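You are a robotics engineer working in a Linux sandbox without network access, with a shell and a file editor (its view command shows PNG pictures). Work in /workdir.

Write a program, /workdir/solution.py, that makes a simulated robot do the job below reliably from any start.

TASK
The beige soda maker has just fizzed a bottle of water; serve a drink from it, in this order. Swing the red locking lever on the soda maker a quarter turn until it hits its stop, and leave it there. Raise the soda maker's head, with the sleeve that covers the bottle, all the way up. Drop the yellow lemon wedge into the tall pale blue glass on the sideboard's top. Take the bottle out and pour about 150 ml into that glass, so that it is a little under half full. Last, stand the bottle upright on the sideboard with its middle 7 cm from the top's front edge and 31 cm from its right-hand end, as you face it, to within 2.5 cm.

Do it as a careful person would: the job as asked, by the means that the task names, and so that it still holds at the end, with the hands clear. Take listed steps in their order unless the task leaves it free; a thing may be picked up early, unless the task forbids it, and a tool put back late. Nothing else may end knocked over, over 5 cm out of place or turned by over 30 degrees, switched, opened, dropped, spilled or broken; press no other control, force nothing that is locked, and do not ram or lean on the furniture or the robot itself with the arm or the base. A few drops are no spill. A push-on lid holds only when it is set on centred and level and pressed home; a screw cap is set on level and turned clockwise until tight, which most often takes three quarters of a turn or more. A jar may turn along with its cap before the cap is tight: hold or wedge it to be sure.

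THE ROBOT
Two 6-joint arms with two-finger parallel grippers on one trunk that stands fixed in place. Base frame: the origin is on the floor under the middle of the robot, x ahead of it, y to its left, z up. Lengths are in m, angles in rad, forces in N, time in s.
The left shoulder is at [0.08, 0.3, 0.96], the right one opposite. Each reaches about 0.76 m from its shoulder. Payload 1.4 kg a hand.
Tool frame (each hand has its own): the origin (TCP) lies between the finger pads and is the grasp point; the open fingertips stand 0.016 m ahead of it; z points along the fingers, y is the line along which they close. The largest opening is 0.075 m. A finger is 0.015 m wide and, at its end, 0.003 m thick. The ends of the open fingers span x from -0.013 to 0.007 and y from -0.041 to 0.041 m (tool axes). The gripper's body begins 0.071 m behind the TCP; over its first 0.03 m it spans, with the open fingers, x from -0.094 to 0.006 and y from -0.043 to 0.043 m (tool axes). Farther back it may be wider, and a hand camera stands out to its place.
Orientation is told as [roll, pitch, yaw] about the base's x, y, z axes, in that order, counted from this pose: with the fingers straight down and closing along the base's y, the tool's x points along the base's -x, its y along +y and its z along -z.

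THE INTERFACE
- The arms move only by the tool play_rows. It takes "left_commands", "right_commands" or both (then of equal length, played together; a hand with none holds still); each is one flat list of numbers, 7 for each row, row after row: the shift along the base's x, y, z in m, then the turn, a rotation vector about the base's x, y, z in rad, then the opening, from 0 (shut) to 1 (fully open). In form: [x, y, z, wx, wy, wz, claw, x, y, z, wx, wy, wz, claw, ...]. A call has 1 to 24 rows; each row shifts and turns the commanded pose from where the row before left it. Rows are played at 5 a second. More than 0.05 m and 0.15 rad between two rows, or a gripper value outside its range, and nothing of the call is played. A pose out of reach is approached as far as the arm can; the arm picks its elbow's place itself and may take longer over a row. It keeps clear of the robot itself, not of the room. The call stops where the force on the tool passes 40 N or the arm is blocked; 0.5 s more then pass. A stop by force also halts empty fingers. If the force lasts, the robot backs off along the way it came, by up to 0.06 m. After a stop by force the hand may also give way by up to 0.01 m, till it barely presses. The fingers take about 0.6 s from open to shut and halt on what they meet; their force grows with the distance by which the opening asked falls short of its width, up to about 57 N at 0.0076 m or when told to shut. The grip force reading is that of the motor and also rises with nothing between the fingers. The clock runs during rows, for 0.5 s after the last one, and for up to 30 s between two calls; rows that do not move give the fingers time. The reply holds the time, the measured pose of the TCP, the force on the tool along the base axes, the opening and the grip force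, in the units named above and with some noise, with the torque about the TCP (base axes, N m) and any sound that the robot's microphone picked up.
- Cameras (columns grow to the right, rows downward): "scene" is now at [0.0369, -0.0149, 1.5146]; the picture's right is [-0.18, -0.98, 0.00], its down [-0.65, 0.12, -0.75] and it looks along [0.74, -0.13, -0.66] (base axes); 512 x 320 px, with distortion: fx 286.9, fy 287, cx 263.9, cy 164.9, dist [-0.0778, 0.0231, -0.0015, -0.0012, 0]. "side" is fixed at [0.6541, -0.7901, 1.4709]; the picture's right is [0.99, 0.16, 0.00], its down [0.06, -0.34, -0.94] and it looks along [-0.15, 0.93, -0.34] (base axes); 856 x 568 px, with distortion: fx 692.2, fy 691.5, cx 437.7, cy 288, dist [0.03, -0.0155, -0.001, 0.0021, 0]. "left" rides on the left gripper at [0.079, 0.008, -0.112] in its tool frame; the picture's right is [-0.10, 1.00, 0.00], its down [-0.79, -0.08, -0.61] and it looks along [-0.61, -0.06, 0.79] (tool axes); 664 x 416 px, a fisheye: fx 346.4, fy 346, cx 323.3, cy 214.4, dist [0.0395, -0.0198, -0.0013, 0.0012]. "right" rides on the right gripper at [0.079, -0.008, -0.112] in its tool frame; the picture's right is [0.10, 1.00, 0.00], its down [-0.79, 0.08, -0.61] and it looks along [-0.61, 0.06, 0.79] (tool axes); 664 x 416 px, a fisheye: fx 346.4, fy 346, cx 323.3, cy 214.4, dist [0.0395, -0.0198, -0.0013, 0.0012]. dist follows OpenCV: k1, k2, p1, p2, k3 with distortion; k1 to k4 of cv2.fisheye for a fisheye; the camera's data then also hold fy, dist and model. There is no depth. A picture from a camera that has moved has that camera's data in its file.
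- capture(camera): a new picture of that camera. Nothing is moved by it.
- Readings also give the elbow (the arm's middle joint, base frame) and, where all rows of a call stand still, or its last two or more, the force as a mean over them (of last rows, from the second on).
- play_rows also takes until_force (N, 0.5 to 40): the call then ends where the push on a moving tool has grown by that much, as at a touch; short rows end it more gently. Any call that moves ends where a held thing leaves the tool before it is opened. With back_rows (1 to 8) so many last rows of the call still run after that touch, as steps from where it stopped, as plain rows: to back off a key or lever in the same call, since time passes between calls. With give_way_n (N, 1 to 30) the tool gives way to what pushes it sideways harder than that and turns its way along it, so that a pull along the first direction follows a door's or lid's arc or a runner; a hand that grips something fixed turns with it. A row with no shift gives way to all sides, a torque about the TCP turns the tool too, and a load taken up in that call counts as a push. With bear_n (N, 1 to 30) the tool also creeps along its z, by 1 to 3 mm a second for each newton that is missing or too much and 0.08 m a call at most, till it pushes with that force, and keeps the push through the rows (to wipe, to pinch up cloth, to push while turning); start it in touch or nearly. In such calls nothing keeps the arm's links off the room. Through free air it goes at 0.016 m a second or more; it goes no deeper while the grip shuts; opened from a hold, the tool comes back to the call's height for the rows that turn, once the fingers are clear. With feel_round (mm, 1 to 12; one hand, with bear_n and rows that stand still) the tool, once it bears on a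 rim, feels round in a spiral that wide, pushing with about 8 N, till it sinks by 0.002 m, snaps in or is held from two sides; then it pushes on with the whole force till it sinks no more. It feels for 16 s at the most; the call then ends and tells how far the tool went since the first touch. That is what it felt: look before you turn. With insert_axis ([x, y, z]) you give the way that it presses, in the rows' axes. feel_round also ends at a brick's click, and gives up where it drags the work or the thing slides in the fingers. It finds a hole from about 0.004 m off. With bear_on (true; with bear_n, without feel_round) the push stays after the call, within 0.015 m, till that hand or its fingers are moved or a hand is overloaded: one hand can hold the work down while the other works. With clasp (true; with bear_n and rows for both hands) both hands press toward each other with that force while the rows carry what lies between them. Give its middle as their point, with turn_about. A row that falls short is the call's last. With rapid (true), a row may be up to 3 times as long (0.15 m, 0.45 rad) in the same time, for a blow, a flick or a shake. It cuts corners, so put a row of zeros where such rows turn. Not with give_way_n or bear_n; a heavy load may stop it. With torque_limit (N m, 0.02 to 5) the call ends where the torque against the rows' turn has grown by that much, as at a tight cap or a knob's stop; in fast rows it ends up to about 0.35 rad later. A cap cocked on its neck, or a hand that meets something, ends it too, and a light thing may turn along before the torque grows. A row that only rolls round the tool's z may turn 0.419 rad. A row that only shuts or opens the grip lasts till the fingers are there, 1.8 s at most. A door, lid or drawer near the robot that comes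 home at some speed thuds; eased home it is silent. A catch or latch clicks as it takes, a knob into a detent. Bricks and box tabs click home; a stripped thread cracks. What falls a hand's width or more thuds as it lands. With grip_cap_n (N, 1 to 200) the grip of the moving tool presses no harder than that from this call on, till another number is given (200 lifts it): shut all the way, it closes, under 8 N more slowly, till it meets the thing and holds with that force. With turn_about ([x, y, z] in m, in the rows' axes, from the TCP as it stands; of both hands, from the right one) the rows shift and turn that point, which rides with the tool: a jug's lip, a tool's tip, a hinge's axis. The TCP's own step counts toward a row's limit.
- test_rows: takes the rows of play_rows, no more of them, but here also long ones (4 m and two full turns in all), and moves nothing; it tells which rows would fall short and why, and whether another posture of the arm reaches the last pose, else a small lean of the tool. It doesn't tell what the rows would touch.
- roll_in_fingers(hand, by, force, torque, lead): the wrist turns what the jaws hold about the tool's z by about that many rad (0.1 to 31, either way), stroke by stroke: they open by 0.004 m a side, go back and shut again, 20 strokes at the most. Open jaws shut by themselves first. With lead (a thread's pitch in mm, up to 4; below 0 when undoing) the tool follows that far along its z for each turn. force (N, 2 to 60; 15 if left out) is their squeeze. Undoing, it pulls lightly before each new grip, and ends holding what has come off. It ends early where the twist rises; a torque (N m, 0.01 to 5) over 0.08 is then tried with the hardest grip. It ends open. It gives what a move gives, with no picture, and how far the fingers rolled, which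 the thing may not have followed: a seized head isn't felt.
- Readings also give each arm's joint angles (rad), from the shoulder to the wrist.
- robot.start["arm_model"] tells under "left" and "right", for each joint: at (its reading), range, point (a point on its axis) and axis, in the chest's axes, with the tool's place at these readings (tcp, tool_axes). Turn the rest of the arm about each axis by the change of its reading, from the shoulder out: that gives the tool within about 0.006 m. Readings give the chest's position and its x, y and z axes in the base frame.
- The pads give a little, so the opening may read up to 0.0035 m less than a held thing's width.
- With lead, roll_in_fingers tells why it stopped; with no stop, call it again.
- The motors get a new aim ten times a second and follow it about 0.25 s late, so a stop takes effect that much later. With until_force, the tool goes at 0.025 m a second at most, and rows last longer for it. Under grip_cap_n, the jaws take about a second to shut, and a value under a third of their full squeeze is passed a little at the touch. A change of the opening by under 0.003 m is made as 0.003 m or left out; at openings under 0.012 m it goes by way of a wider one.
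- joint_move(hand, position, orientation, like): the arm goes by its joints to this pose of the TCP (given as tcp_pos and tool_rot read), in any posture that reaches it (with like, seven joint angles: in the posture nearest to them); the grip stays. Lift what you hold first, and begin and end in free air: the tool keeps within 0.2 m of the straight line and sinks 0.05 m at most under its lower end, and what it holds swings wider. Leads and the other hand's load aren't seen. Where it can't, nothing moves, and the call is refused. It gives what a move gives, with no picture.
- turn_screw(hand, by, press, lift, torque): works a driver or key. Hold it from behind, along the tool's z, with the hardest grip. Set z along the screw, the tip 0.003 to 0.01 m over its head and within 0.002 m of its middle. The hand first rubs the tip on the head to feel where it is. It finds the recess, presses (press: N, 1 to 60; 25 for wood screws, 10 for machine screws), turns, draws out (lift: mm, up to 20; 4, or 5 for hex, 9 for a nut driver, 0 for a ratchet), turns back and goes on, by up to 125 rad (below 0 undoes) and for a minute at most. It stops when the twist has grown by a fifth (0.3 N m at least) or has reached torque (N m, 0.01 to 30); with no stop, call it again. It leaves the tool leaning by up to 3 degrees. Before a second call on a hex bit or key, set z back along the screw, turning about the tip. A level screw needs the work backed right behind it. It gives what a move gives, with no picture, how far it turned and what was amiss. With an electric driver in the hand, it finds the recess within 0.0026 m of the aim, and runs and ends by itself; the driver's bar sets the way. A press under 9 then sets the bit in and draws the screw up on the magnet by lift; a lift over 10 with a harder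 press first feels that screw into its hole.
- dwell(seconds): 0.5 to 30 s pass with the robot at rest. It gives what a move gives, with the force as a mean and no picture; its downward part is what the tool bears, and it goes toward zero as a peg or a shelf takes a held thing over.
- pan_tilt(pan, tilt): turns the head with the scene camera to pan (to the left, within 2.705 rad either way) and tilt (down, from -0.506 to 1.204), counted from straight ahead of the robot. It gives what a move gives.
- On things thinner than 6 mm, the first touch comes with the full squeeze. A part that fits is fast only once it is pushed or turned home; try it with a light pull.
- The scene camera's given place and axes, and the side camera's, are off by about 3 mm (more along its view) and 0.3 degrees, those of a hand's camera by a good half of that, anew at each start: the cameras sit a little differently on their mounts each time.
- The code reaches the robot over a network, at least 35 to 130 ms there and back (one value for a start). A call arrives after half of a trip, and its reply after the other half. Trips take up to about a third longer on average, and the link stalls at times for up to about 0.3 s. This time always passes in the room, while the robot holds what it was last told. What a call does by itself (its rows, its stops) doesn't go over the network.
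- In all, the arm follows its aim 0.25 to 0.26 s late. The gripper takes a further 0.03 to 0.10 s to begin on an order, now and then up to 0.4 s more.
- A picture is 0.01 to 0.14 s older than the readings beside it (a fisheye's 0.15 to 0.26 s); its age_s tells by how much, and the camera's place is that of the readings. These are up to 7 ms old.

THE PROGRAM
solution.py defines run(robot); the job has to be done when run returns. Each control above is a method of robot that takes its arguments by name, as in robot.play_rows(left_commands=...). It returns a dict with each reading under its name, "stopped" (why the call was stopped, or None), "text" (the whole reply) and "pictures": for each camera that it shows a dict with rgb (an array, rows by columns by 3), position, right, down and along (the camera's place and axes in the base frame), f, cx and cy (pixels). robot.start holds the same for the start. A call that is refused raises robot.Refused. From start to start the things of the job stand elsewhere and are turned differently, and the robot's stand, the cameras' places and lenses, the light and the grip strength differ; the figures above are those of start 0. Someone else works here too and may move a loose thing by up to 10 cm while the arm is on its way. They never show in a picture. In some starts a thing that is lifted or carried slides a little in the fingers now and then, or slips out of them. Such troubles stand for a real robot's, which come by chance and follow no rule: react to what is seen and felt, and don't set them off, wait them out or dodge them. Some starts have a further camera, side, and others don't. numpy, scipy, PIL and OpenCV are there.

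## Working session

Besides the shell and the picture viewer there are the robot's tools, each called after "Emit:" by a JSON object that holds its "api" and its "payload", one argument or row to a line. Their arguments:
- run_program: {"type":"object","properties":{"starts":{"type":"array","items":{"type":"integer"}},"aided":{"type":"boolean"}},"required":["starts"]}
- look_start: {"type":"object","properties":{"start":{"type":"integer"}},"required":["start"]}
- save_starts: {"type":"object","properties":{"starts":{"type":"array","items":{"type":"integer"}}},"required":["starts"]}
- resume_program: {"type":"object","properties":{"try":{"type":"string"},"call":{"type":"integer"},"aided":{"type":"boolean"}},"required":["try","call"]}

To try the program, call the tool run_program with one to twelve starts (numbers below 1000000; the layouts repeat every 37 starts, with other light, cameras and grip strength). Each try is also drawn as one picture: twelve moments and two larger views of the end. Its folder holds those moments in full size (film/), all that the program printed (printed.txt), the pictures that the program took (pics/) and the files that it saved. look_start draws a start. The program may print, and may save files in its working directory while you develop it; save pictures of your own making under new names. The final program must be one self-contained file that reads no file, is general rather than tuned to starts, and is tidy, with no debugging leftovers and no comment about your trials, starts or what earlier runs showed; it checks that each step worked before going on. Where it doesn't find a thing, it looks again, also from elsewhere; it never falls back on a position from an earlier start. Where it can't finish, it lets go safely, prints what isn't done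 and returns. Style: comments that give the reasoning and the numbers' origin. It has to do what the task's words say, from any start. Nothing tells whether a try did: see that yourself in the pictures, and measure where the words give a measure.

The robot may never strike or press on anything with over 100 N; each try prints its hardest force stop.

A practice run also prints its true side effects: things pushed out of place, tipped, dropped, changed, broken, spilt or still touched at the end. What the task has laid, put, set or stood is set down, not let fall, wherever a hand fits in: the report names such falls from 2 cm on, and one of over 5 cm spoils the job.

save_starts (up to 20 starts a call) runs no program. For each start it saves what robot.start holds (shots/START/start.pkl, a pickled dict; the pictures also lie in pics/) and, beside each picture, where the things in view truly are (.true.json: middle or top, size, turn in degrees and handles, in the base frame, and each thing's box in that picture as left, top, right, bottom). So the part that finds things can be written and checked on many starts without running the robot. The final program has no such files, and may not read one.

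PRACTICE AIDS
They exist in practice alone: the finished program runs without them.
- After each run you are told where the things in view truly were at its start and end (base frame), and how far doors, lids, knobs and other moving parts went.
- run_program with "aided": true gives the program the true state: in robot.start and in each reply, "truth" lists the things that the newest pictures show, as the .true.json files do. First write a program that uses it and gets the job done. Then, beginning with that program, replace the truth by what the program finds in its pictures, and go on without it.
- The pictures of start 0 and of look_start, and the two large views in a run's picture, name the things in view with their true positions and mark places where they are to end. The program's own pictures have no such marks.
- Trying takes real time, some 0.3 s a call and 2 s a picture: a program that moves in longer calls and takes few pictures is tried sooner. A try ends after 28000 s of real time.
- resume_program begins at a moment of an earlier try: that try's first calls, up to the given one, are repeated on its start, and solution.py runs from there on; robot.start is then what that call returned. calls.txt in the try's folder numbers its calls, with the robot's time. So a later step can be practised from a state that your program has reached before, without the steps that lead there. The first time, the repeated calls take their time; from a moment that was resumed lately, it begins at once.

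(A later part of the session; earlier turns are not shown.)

```bash
cd /workdir && cat src/10_geom.py src/30_arm.py
```

```text
import collections
import contextlib
import functools
import itertools
import re

import cv2
import numpy as np
from scipy.ndimage import gaussian_filter, maximum_filter
from scipy.spatial import ConvexHull
from scipy.spatial.transform import Rotation


class Trouble(Exception):
    """A step that can't be done or didn't work."""


class Hopeless(Trouble):
    """Trouble that another go would only make worse."""


# ---------------------------------------------------------------- small geometry

UP = np.array([0.0, 0.0, 1.0])
deg = np.radians


def unit(v):
    return v / (np.linalg.norm(v, axis=-1, keepdims=True) + 1e-12)


def turn(v):
    return Rotation.from_rotvec(v).as_matrix()


def turn_of(R):
    return Rotation.from_matrix(R).as_rotvec()


def about(axis, angle):
    """Rotation about the x (0), y (1) or z (2) axis; the angle may be an array."""
    c, s = np.cos(angle), np.sin(angle)
    R = np.zeros(np.shape(angle) + (3, 3))
    i, j = (axis + 1) % 3, (axis + 2) % 3
    R[..., axis, axis], R[..., i, i], R[..., j, j], R[..., j, i], R[..., i, j] = 1, c, c, s, -s
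    return R


def heading(angle):
    return np.array([np.cos(angle), np.sin(angle), 0.0])


def level(v):
    """The level direction that v points in."""
    return unit(v * [1, 1, 0])


def azimuth(v):
    return np.arctan2(v[1], v[0])


def wrap(angle):
    return (angle + np.pi) % (2 * np.pi) - np.pi


FINGERS_DOWN = np.diag([-1.0, 1.0, -1.0])


def aim(yaw, pitch, roll=0.0):
    """Tool axes with the fingers along yaw, pitch above level; at roll 0 the camera hangs below."""
    return about(2, yaw) @ about(1, -np.pi / 2 - pitch) @ FINGERS_DOWN @ about(2, roll)


def between(a, b, step=0.01, angle=0.06):
    """Poses (place, axes) on the straight way from a to b, without a."""
    d, w = b[0] - a[0], turn_of(b[1] @ a[1].T)
    n = max(1, int(np.ceil(max(np.linalg.norm(d) / step, np.linalg.norm(w) / angle))))
    return [(a[0] + d * k / n, turn(w * k / n) @ a[1]) for k in range(1, n + 1)]


def along(poses, step=0.01, angle=0.06):
    return poses[:1] + [p for a, b in zip(poses, poses[1:]) for p in between(a, b, step, angle)]


# ---------------------------------------------------------------- the arms' kinematics and shape
# Lengths and ranges are those of robot.start["arm_model"], without its idle third joint.

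SIDE = {"left": 1.0, "right": -1.0}
UPPER_ARM, FOREARM, FOREARM_KINK, WRIST = 0.264, 0.2522, 0.240, 0.0741
REACH = UPPER_ARM + FOREARM  # from the shoulder to the knuckle, which is the wrist's first joint
WRIST_TO_TCP = np.array([0.0441, 0.0, 0.1662])
JOINT_LOW = np.array([-2.583, -1.536, 0.035, -1.536, 0.035, -2.059])
JOINT_HIGH = np.array([3.019, 2.059, 3.054, 1.536, 3.107, 2.059])
FULL_GAP = 0.075


def mount(side):
    return np.array([0.06, 0.3 * SIDE[side], 0.96])


def bearing(side, point):
    return azimuth(point - mount(side))


def stance_of(side, poses):
    """Each pose as the arm's swing, the knuckle's reach and height, and the wrist's pitch, yaw and roll."""
    P, R = np.array([p[0] for p in poses]), np.array([p[1] for p in poses])
    W = P - R @ WRIST_TO_TCP - mount(side)
    swing = np.arctan2(W[:, 1], W[:, 0])
    R = about(2, -swing) @ R
    x, z = R[:, :, 0], R[:, :, 2]
    tip = (np.arctan2(z[:, 0], z[:, 2]) + np.pi / 2) % (2 * np.pi) - np.pi / 2
    x0 = np.stack([np.cos(tip), 0 * tip, -np.sin(tip)], 1)
    return np.stack([swing, np.hypot(W[:, 0], W[:, 1]) - WRIST * np.sin(tip), W[:, 2] - WRIST * np.cos(tip), tip,
                     np.arcsin(np.clip(z[:, 1], -1, 1)),
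                     np.arctan2((x * np.cross(z, x0)).sum(1), (x * x0).sum(1))], 1)


def poses_of(side, stances):
    swing, r, h, tip, yaw, roll = np.transpose(stances)
    R = about(2, swing) @ about(1, tip) @ about(0, -yaw) @ about(2, roll)
    r, h = r + WRIST * np.sin(tip), h + WRIST * np.cos(tip)
    return list(zip(mount(side) + np.stack([r * np.cos(swing), r * np.sin(swing), h], 1) + R @ WRIST_TO_TCP, R))


def span_of(stances):
    """The knuckle's distance from the shoulder, which lies 0.02 m off the axis of the swing."""
    return np.hypot(stances[:, 1] - 0.02, stances[:, 2])


def stretched(stances, span):
    """The stances with the knuckle that far from the shoulder."""
    result = stances.copy()
    result[:, 1:3] = [0.02, 0] + (stances[:, 1:3] - [0.02, 0]) * (span / span_of(stances))[:, None]
    return result


def joints_for(side, poses):
    """Joint angles (elbow up) for each pose, and the spare reach in m (below 0: out of reach)."""
    s, (swing, r, h, tip, yaw, roll) = SIDE[side], stance_of(side, poses).T
    span = np.hypot(r - 0.02, h)
    bend = np.arccos(np.clip((span ** 2 - UPPER_ARM ** 2 - FOREARM ** 2) / (2 * UPPER_ARM * FOREARM), -1, 1))
    lean = np.arctan2(r - 0.02, h) - np.arctan2(FOREARM * np.sin(bend), UPPER_ARM + FOREARM * np.cos(bend))
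    Q = np.stack([-s * swing, lean, bend + FOREARM_KINK, tip - lean - bend - FOREARM_KINK,
                  np.pi / 2 + s * yaw, -s * roll], 1)
    # A radian short of a joint's end counts like 0.1 m of reach.
    spare = np.minimum(REACH - span, 0.1 * np.minimum(Q - JOINT_LOW, JOINT_HIGH - Q).min(1))
    return Q, spare


def links_at(side, Q):
    """The TCP's places and axes for rows of joint angles, and balls that fill the arm up to the wrist."""
    s, Q = SIDE[side], np.atleast_2d(Q)
    swing = about(2, -s * Q[:, 0])

    def ray_at(angle):
        return (swing @ np.stack([np.sin(angle), 0 * angle, np.cos(angle)], 1)[..., None])[..., 0]

    tip = Q[:, 1] + Q[:, 2] + Q[:, 3]
    shoulder = mount(side) + 0.02 * swing[:, :, 0]
    elbow = shoulder + UPPER_ARM * ray_at(Q[:, 1])
    knuckle = elbow + FOREARM * ray_at(Q[:, 1] + Q[:, 2] - FOREARM_KINK)
    wrist = knuckle + WRIST * ray_at(tip)
    R = swing @ about(1, tip) @ about(0, -s * (Q[:, 4] - np.pi / 2)) @ about(2, -s * Q[:, 5])
    heel, outward = elbow + 0.06 * ray_at(Q[:, 1] + Q[:, 2] - np.pi / 2), ray_at(tip - np.pi / 2)
    balls = [shoulder + (elbow - shoulder) * t for t in (0.35, 0.55, 0.75, 1.0)]
    balls += [heel + (knuckle - heel) * t for t in np.linspace(0, 1, 7)]
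    balls += [(knuckle + wrist) / 2, wrist + 0.045 * outward, wrist + 0.07 * outward]
    return wrist + R @ WRIST_TO_TCP, R, np.stack(balls, 1)


# Radii of those balls, measured in pictures: upper arm, elbow, forearm, wrist and its motor.
LINK_RADII = np.array([0.04] * 3 + [0.055] + [0.04] * 7 + [0.038, 0.04, 0.04])
# Sections of a finger, measured likewise: z, x from, x to, thickness. It is a tapering plate.
FINGER = np.array([[0.016, -0.009, 0.006, 0.003], [-0.012, -0.028, 0.008, 0.007],
                   [-0.055, -0.060, 0.011, 0.024], [-0.080, -0.075, 0.011, 0.024]])
# Its outline in the hand's camera: out along the inner face, round the tip, and back along the outer face.
FINGER_OUTLINE = np.array([[-39.5, 0.6, -30], [-7.5, 0.6, 16.7], [5.4, 0.6, 16.7], [5.4, 3.3, 16.7],
                           [7, 7.3, -13], [9, 18.2, -45]]) / 1000


def finger_points(gap, sign, depths=FINGER[:, 0], across=2):
    cut = [[np.interp(-z, -FINGER[:, 0], FINGER[:, k]) for k in (1, 2, 3)] for z in depths]
    return np.array([[x, sign * y, z] for z, (x0, x1, thick) in zip(depths, cut)
                     for x in np.linspace(x0, x1, across) for y in (gap / 2, gap / 2 + thick)])


def inside_finger(local):
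    """How far points of the tool frame lie within the fingers' outline, seen along the line of closing."""
    x, z = local[..., 0], local[..., 2]
    x0, x1 = (np.interp(-z, -FINGER[:, 0], FINGER[:, k]) for k in (1, 2))
    return np.minimum(np.minimum(0.83 * (x - x0), x1 - x), FINGER[0, 0] - z)  # that edge slants by 34 degrees


@functools.lru_cache(None)
def hand_balls(side, gap):
    """Balls (x, y, z, radius in the tool frame) that fill a hand: fingers, body, motor and camera."""
    depths = [0.016, 0.004, -0.012, -0.026, -0.04, -0.055, -0.07]
    balls = [[*p, 0.001] for sign in (1, -1) for p in finger_points(gap, sign, depths, 3)]
    balls += [[x, y, -0.086, 0.016] for x in (-0.079, -0.056, -0.032, -0.009) for y in (-0.028, 0, 0.028)]
    balls += [[-0.044, 0, z, 0.036] for z in (-0.115, -0.145, -0.175)]
    balls += [[x, 0.005 * SIDE[side], -0.122, 0.009] for x in (0.0, 0.017, 0.034, 0.051, 0.068)]
    return np.array(balls + [[0.086, 0.008 * SIDE[side], -0.12, 0.021]])


# ---------------------------------------------------------------- what is in the way

def block(middle, yaw, half_a, half_b, low, high, corner=0.0):
    """An upright box with rounded upright edges, as a row of numbers."""
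    return [middle[0], middle[1], yaw, half_a, half_b, low, high, corner]


def post(middle, radius, low, high):
    return block(middle, 0.0, radius, radius, low, high, radius)


def distance_to(blocks, P):
    """Signed distance from each point to the nearest block."""
    x, y, yaw, half_a, half_b, low, high, corner = np.asarray(blocks).T
    dx, dy = P[..., 0, None] - x, P[..., 1, None] - y
    a = np.abs(dx * np.cos(yaw) + dy * np.sin(yaw)) - half_a + corner
    b = np.abs(dy * np.cos(yaw) - dx * np.sin(yaw)) - half_b + corner
    flat = np.hypot(np.maximum(a, 0), np.maximum(b, 0)) + np.minimum(np.maximum(a, b), 0) - corner
    tall = np.maximum(low - P[..., 2, None], P[..., 2, None] - high)
    return (np.hypot(np.maximum(flat, 0), np.maximum(tall, 0)) + np.minimum(np.maximum(flat, tall), 0)).min(-1)


def gaps_to(blocks, poses, balls):
    """For each pose, the least gap between the blocks and balls that ride with the tool."""
    centres = np.array([p + balls[:, :3] @ R.T for p, R in poses])
    return (distance_to(blocks, centres) - balls[:, 3]).min(1)


def clearance(side, poses, balls, blocks):
    """The same for the whole arm. Its links count 0.01 m thicker, since no camera checks where they are."""
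    links = links_at(side, joints_for(side, poses)[0])[2]
    return np.minimum(gaps_to(blocks, poses, balls), (distance_to(blocks, links) - LINK_RADII - 0.01).min(1))


# ---------------------------------------------------------------- one arm

# The joints act like springs with dry friction. Both were measured against the robot's readings.
STIFFNESS = np.array([80.0, 80.0, 80.0, 16.0, 10.0, 10.0])       # N m per rad
FRICTION = np.array([6.0, 12.5, 7.0, 6.5, 4.5, 4.5]) / 1000      # rad by which a joint stops short
PLAY = 0.003                                                     # of the first, this much doesn't show in its reading
STILL = [0.0] * 6
HAND_CAMERA_ERROR = np.repeat([0.0015, deg(0.17)], 3)            # as the robot's description gives it


def span_table(extra):
    """Spans as read, and as they truly are less the extra by which the bent arm is longer than it reads.

    The extra stems from the elbow's angle, which does ever less as the arm gets straight. The table ends
    where the true span grows no more. The curve was fitted to pictures taken while stretching."""
    bend = np.linspace(3.1, 0.15, 200)
    slope = REACH / 2 * np.sin(bend / 2)
    true = REACH * np.cos((bend - extra * slope / (slope ** 2 + 0.0124 ** 2)) / 2)
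    end = np.argmax(np.diff(true, append=0) < 0) + 1
    return REACH * np.cos(bend[:end] / 2), true[:end] - extra


class Arm:
    """Moves one hand. Poses are true ones: the motors' readings, put right by what the camera found."""

    def __init__(self, robot, readings, side):
        self.robot, self.readings, self.side = robot, readings, side
        self.error = np.zeros(6)                         # from the stance as read to the true one
        self.spans = span_table(0.0)
        self.opening = min(1.0, self.gap() / FULL_GAP)
        self.holds = None                                # the name of what the hand carries
        self.load = np.zeros((0, 4))                     # balls that fill it
        self.push = np.zeros(3)                          # the force that the hand is meant to exert
        self.push_at = np.zeros(3)                       # where it acts, in the tool frame
        self.heard = ""
        self.camera = Fit(np.zeros(6))                   # how far the camera is off on its mount
        self.start_afresh()
        self.in_tool_frame(robot.start["pictures"][side])

    def start_afresh(self):
        """After a stop, the robot goes on from where the hand is."""
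        self.slack = np.zeros(6)                         # the way each joint last went, -1 to 1
        self.told = self.raw()                           # the pose that the robot last was told
        self.goal = self.told                            # the pose that it is meant to read
        self.lead = (np.zeros(3), np.eye(3))             # what trim() found it has to be told on top
        if self.holds != "bottle":
            self.push = np.zeros(3)

    def value(self, name):
        return self.readings[f"{self.side}_{name}"]

    def gap(self):
        return float(self.value("finger_gap"))

    def raw(self):
        R = Rotation.from_euler("xyz", self.value("tool_rot")).as_matrix() @ FINGERS_DOWN
        return np.array(self.value("tcp_pos"), float), R

    def read(self):
        (p, R), play = self.raw(), about(2, SIDE[self.side] * PLAY * self.slack[0])
        return mount(self.side) + play @ (p - mount(self.side)), play @ R

    def unerring(self, pose):
        """The true stance at a pose as read, but for the error."""
        stances = stance_of(self.side, [pose])
        return stretched(stances, np.interp(span_of(stances), *self.spans))

    def true(self, pose):
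        return poses_of(self.side, self.unerring(pose) + self.error)[0]

    def pose(self):
        return self.true(self.read())

    def meant(self):
        return self.true(self.goal)

    def as_read(self, poses):
        stances = stance_of(self.side, poses) - self.error
        return poses_of(self.side, stretched(stances, np.interp(span_of(stances), *self.spans[::-1])))

    def spare(self, poses):
        """The reach that is left at each pose."""
        span = span_of(stance_of(self.side, poses) - self.error)
        return np.minimum(self.spans[1][-1] - span, joints_for(self.side, self.as_read(poses))[1])

    def balls(self, gap):
        return np.vstack([hand_balls(self.side, round(gap, 3)), self.load])

    def hide_in(self, view):
        """Mask this arm in a picture from another camera; 0.015 m more covers the readings' error."""
        p, R = self.pose()
        links, balls = links_at(self.side, joints_for(self.side, [(p, R)])[0])[2][0], self.balls(self.gap())
        for centre, radius in zip(np.vstack([links, p + balls[:, :3] @ R.T]), np.r_[LINK_RADII, balls[:, 3]]):
            depth = (centre - view.eye) @ view.axes[2]
            if depth > 0.1:
                u, v = view.pixel(centre)
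                cv2.circle(view.hidden, (int(u), int(v)), int((radius + 0.015) * view.f / depth), 1, -1)

    def rows_for(self, q):
        """Rows that bring the joints to q, against their friction and with the push."""
        P, R, _ = links_at(self.side, q + np.vstack([np.zeros(6), 1e-4 * np.eye(6)]))
        spot = P + R @ self.push_at
        torque = (spot[1:] - spot[0]) @ self.push / 1e-4
        q = q + FRICTION * self.slack + torque / STIFFNESS
        (p,), (R,), _ = links_at(self.side, q)
        rows = []
        for p, R in between(self.told, (p + self.lead[0], self.lead[1] @ R), 0.048, 0.145):
            rows.append([*(p - self.told[0]), *turn_of(R @ self.told[1].T)])
            self.told = (p, R)
        return rows

    def rows_through(self, poses, speed, push=None):
        """Rows through the poses at that speed (m/s), while the push changes to the one given."""
        step, angle = speed / 5, min(0.13, speed * 1.2)
        fine = along([self.goal] + self.as_read(poses), min(step / 5, 0.002), angle / 5)
        # Near full stretch the true hand strays from its readings unless the elbow goes slowly.
        bend = np.maximum(joints_for(self.side, fine)[0][:, 2] - FOREARM_KINK, 0.25)
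        cost = np.cumsum([0] + [max(np.linalg.norm(b[0] - a[0]) / step, np.linalg.norm(turn_of(b[1] @ a[1].T)) / angle,
                                    elbow / 0.11) for a, b, elbow in zip(fine, fine[1:], np.abs(np.diff(np.log(bend))))])
        push = self.push if push is None else np.asarray(push, float)
        count = max(1, int(np.ceil(max(cost[-1], np.linalg.norm(push - self.push) / 4))))  # 4 N fill a row
        picks = [np.abs(cost - c).argmin() for c in np.linspace(0, cost[-1], count + 1)[:-1]] + [-1]
        Q, rows = joints_for(self.side, [fine[k] for k in picks])[0], []
        for before, q, self.push in zip(Q, Q[1:], np.linspace(self.push, push, count + 1)[1:]):
            self.slack = np.clip(self.slack + (q - before) / 0.0015, -1, 1)
            rows += self.rows_for(q)
        self.goal = fine[-1]
        return rows

    def play(self, rows, **options):
        """Play rows of (shift, turn), and collect what was heard."""
        for first in range(0, len(rows), 24):
            flat = [float(v) for row in rows[first:first + 24] for v in (*row, self.opening)]
            reply = self.robot.play_rows(**{f"{self.side}_commands": flat}, **options)
            self.readings.update(reply)
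            self.heard += "".join(line for line in reply["text"].splitlines() if line.startswith("heard"))
            short = max(map(float, re.findall(r"short by ([\d.]+) m", reply["text"])), default=0)
            if reply["stopped"] or short > 0.006:
                self.start_afresh()
                raise Trouble(f"the {self.side} hand was stopped: {reply['stopped'] or 'out of reach'}")

    def follow(self, poses, speed=0.1, rest=0, push=None):
        self.play(self.rows_through(poses, speed, push) + [STILL] * rest)

    def hop(self):
        """Go to the pose last worked out by a joint move, which a sagging load can't stop as it stops rows."""
        p, R = self.told
        angles = Rotation.from_matrix(R @ FINGERS_DOWN).as_euler("xyz")
        try:
            self.readings.update(self.robot.joint_move(hand=self.side, position=p.tolist(), orientation=angles.tolist(),
                                                       like=list(self.value("joint angles"))))
        except self.robot.Refused as refusal:
            raise Trouble(f"the {self.side} arm can't go there: {refusal}") from None
        if self.readings["stopped"]:
            raise Trouble(f"the {self.side} hand was stopped with its load: {self.readings['stopped']}")

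    def carry(self, poses, push=None):
        """Go through the poses with a load, in hops so short that it neither sloshes nor swings wide."""
        for pose in along([self.meant()] + poses, 0.08, 0.45)[1:]:
            self.rows_through([pose], 0.1, push)
            self.hop()

    def miss(self):
        """Shift and turn from where the hand reads to where it is meant to."""
        p, R = self.read()
        return self.goal[0] - p, turn_of(self.goal[1] @ R.T)

    def trim(self, within=0.0015, times=3):
        """In free air, make up what the hand still misses its goal by."""
        for _ in range(times):
            d, w = self.miss()
            if np.linalg.norm(d) < within and np.linalg.norm(w) < 12 * within:
                return
            q, now = joints_for(self.side, [self.goal, self.read()])[0]
            self.slack = np.where(np.abs(q - now) > 0.002, np.sign(q - now), self.slack)
            share = min(0.85, 0.02 / np.linalg.norm(d))
            if self.holds != "bottle" and np.linalg.norm(self.lead[0] + share * d) > 0.011:  # friction takes 0.008 m
                raise Trouble(f"something holds the {self.side} hand back")
            self.lead = (self.lead[0] + share * d, turn(share * w) @ self.lead[1])
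            rows = self.rows_for(q)
            self.hop() if self.holds == "bottle" else self.play(rows)

    def set_gap(self, gap, **options):
        self.opening = float(np.clip(gap / FULL_GAP, 0, 1))
        self.play([STILL] * 3, **options)

    def has_lost_it(self):
        """Fingers that shut on nothing read under 0.003 m, and the thinnest thing held is 0.012 m wide."""
        return self.holds is not None and self.gap() < 0.007

    def let_go(self, gap):
        self.holds, self.load = None, self.load[:0]
        self.set_gap(gap, grip_cap_n=200)

    def in_tool_frame(self, picture):
        """The view from this hand, its fingers masked. The open fingers' clearest outline tells how the camera sits."""
        view, (p, R) = View(picture), self.raw()
        view.correct((view.eye - p) @ R - view.eye, R.T)
        if self.gap() > 0.05:
            corners = FINGER_OUTLINE + [0, self.gap() / 2, 0]
            edges = {f"clear edge {k} {sign}": np.linspace(*corners[k:k + 2], 3) * [1, sign, 1]
                     for k in range(len(corners) - 1) for sign in (1, -1)}
            fit = settle(view, lambda x: as_seen(edges, view.eye, x), self.camera.x, np.zeros(6), HAND_CAMERA_ERROR,
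                         (5, 3, 1.8, 1.1))
            if fit.score > max(self.camera.score, 0.8):
                self.camera = fit
        view.correct(self.camera.x[:3], turn(self.camera.x[3:]))
        body = rounded_box((-0.094, 0.008), (-0.043, 0.043), (-0.16, -0.066))
        for solid in (finger_points(self.gap(), 1), finger_points(self.gap(), -1), body):
            view.hidden |= view.cover(solid, 6)
        return view

    def look(self):
        """A picture from this hand, which has to be at rest."""
        reply = self.robot.capture(camera=self.side)
        self.readings.update(reply)
        view, (p, R) = self.in_tool_frame(reply["pictures"][self.side]), self.pose()
        view.correct(p + R @ view.eye - view.eye, R)
        return view

    def learn(self, view, x):
        """Take over that the camera of this view was off by the shift x[:3] and the turn x[3:6]."""
        (p, R), twist = self.pose(), turn(x[3:6])
        found, read = stance_of(self.side, [(view.eye + x[:3] + twist @ (p - view.eye), twist @ R), self.read()])[:, None]
        if span_of(read)[0] < REACH - 0.025:
            self.spans = span_table((span_of(found) - span_of(read))[0])
        self.error = (found - self.unerring(self.read()))[0]
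        view.correct(x[:3], twist)

    @contextlib.contextmanager
    def on_trial(self):
        """What is learnt within is given up again if trouble follows."""
        known = self.error, self.spans
        try:
            yield
        except Trouble:
            self.error, self.spans = known
            raise


# ---------------------------------------------------------------- choosing how to move

def backed(pose, by, rise=0.0):
    """The pose drawn back along the fingers, but at no less than that slope."""
    return pose[0] - by * np.minimum(pose[1][:, 2], [1, 1, -rise]), pose[1]


class Plan:
    """One way of doing a move: a hand, its opening, its poses, and a cost for being awkward."""

    def __init__(self, arm, gap, poses, cost=0.0, **details):
        self.arm, self.gap, self.poses, self.cost = arm, gap, poses, cost
        self.rise = 0.0  # the least slope at which the hand comes down to its first pose
        self.__dict__.update(details)

    def backed(self, by, k=0):
        return backed(self.poses[k], by, self.rise)

    def gaps(self, blocks, poses=None):
        return clearance(self.arm.side, poses or self.poses, self.arm.balls(self.gap), blocks)

    def way_in(self, blocks, k=0):
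        """The clearance on the way to a pose. It counts for less far from it, where the hand goes less exactly."""
        by = np.array([0, 0.015, 0.03, 0.06, 0.1])
        return (self.gaps(blocks, [self.backed(d, k) for d in by]) / np.minimum(1 + by / 0.04, 2)).min()


def best_plan(plans, room, wanted=0.005, least_spare=0.007):
    """The cheapest plan that is in reach and touches nothing, or None.

    room(plan) is its least clearance. A plan costs the more the less of that, and of spare reach, it has."""
    for arm in {plan.arm for plan in plans}:
        own = [plan for plan in plans if plan.arm is arm]
        spare = arm.spare([pose for plan in own for pose in plan.poses])
        for plan, plan.spare in zip(own, np.minimum.reduceat(spare, np.cumsum([0] + [len(p.poses) for p in own[:-1]]))):
            plan.cost += np.exp(-max(plan.spare, 0) / 0.012)
    best = None
    for plan in sorted((plan for plan in plans if plan.spare > least_spare), key=lambda plan: plan.cost):
        if best and plan.cost >= best.cost - 0.01:
            break
        plan.room = room(plan)
        plan.cost += np.exp(-max(plan.room, 0) / wanted)
        if plan.room > 0 and (not best or plan.cost < best.cost):
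            best = plan
    return best


def find_way(arm, start, goal, gap, blocks):
    """Poses from start to goal, or None. Where the direct way isn't clear, the arm draws in or rises for it."""
    a, b = stance_of(arm.side, [start, goal])
    plans = []
    for inward, up, share in itertools.product((0, 0.03, 0.06, 0.1, 0.15, 0.22), (0, 0.04, 0.09, 0.16), (0.5, 0.25, 0)):
        if inward or up or share == 0.5:
            vias = [a + (b - a) * t + [0, -inward, up, 0, 0, 0] for t in (share, 1 - share)]
            stances = np.concatenate([[a]] + [np.linspace(c, d, 9)[1:] for c, d in zip([a] + vias, vias + [b])])
            poses = poses_of(arm.side, stances)
            steps = np.linalg.norm(np.diff([p for p, _ in poses], axis=0), axis=1)
            plans.append(Plan(arm, gap, poses, 0.8 * steps.sum(), gone=np.r_[0, np.cumsum(steps)]))

    def room(plan):
        # The ends are given, however tight they are, so that clearance counts for less near them.
        gaps, from_end = plan.gaps(blocks), np.minimum(plan.gone, plan.gone[-1] - plan.gone)
        lack = np.maximum(0.03 - np.where(plan.gone < plan.gone[-1] / 2, gaps[0], gaps[-1]), 0)
        return (gaps + lack * np.maximum(1 - from_end / 0.08, 0)).min() - 0.008

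    best = best_plan(plans, room, 0.015, min(0.004, arm.spare([start])[0] - 0.002))
    return best and best.poses[1:]


def thinned(start, poses, step=0.075, angle=0.42):
    """Few of these poses, the last among them, yet so many that they lie within a hop of each other."""
    kept = [start]
    for pose, after in zip(poses, poses[1:]):
        if len(between(kept[-1], after, step, angle)) > 1:
            kept.append(pose)
    return kept[1:] + poses[-1:]
```

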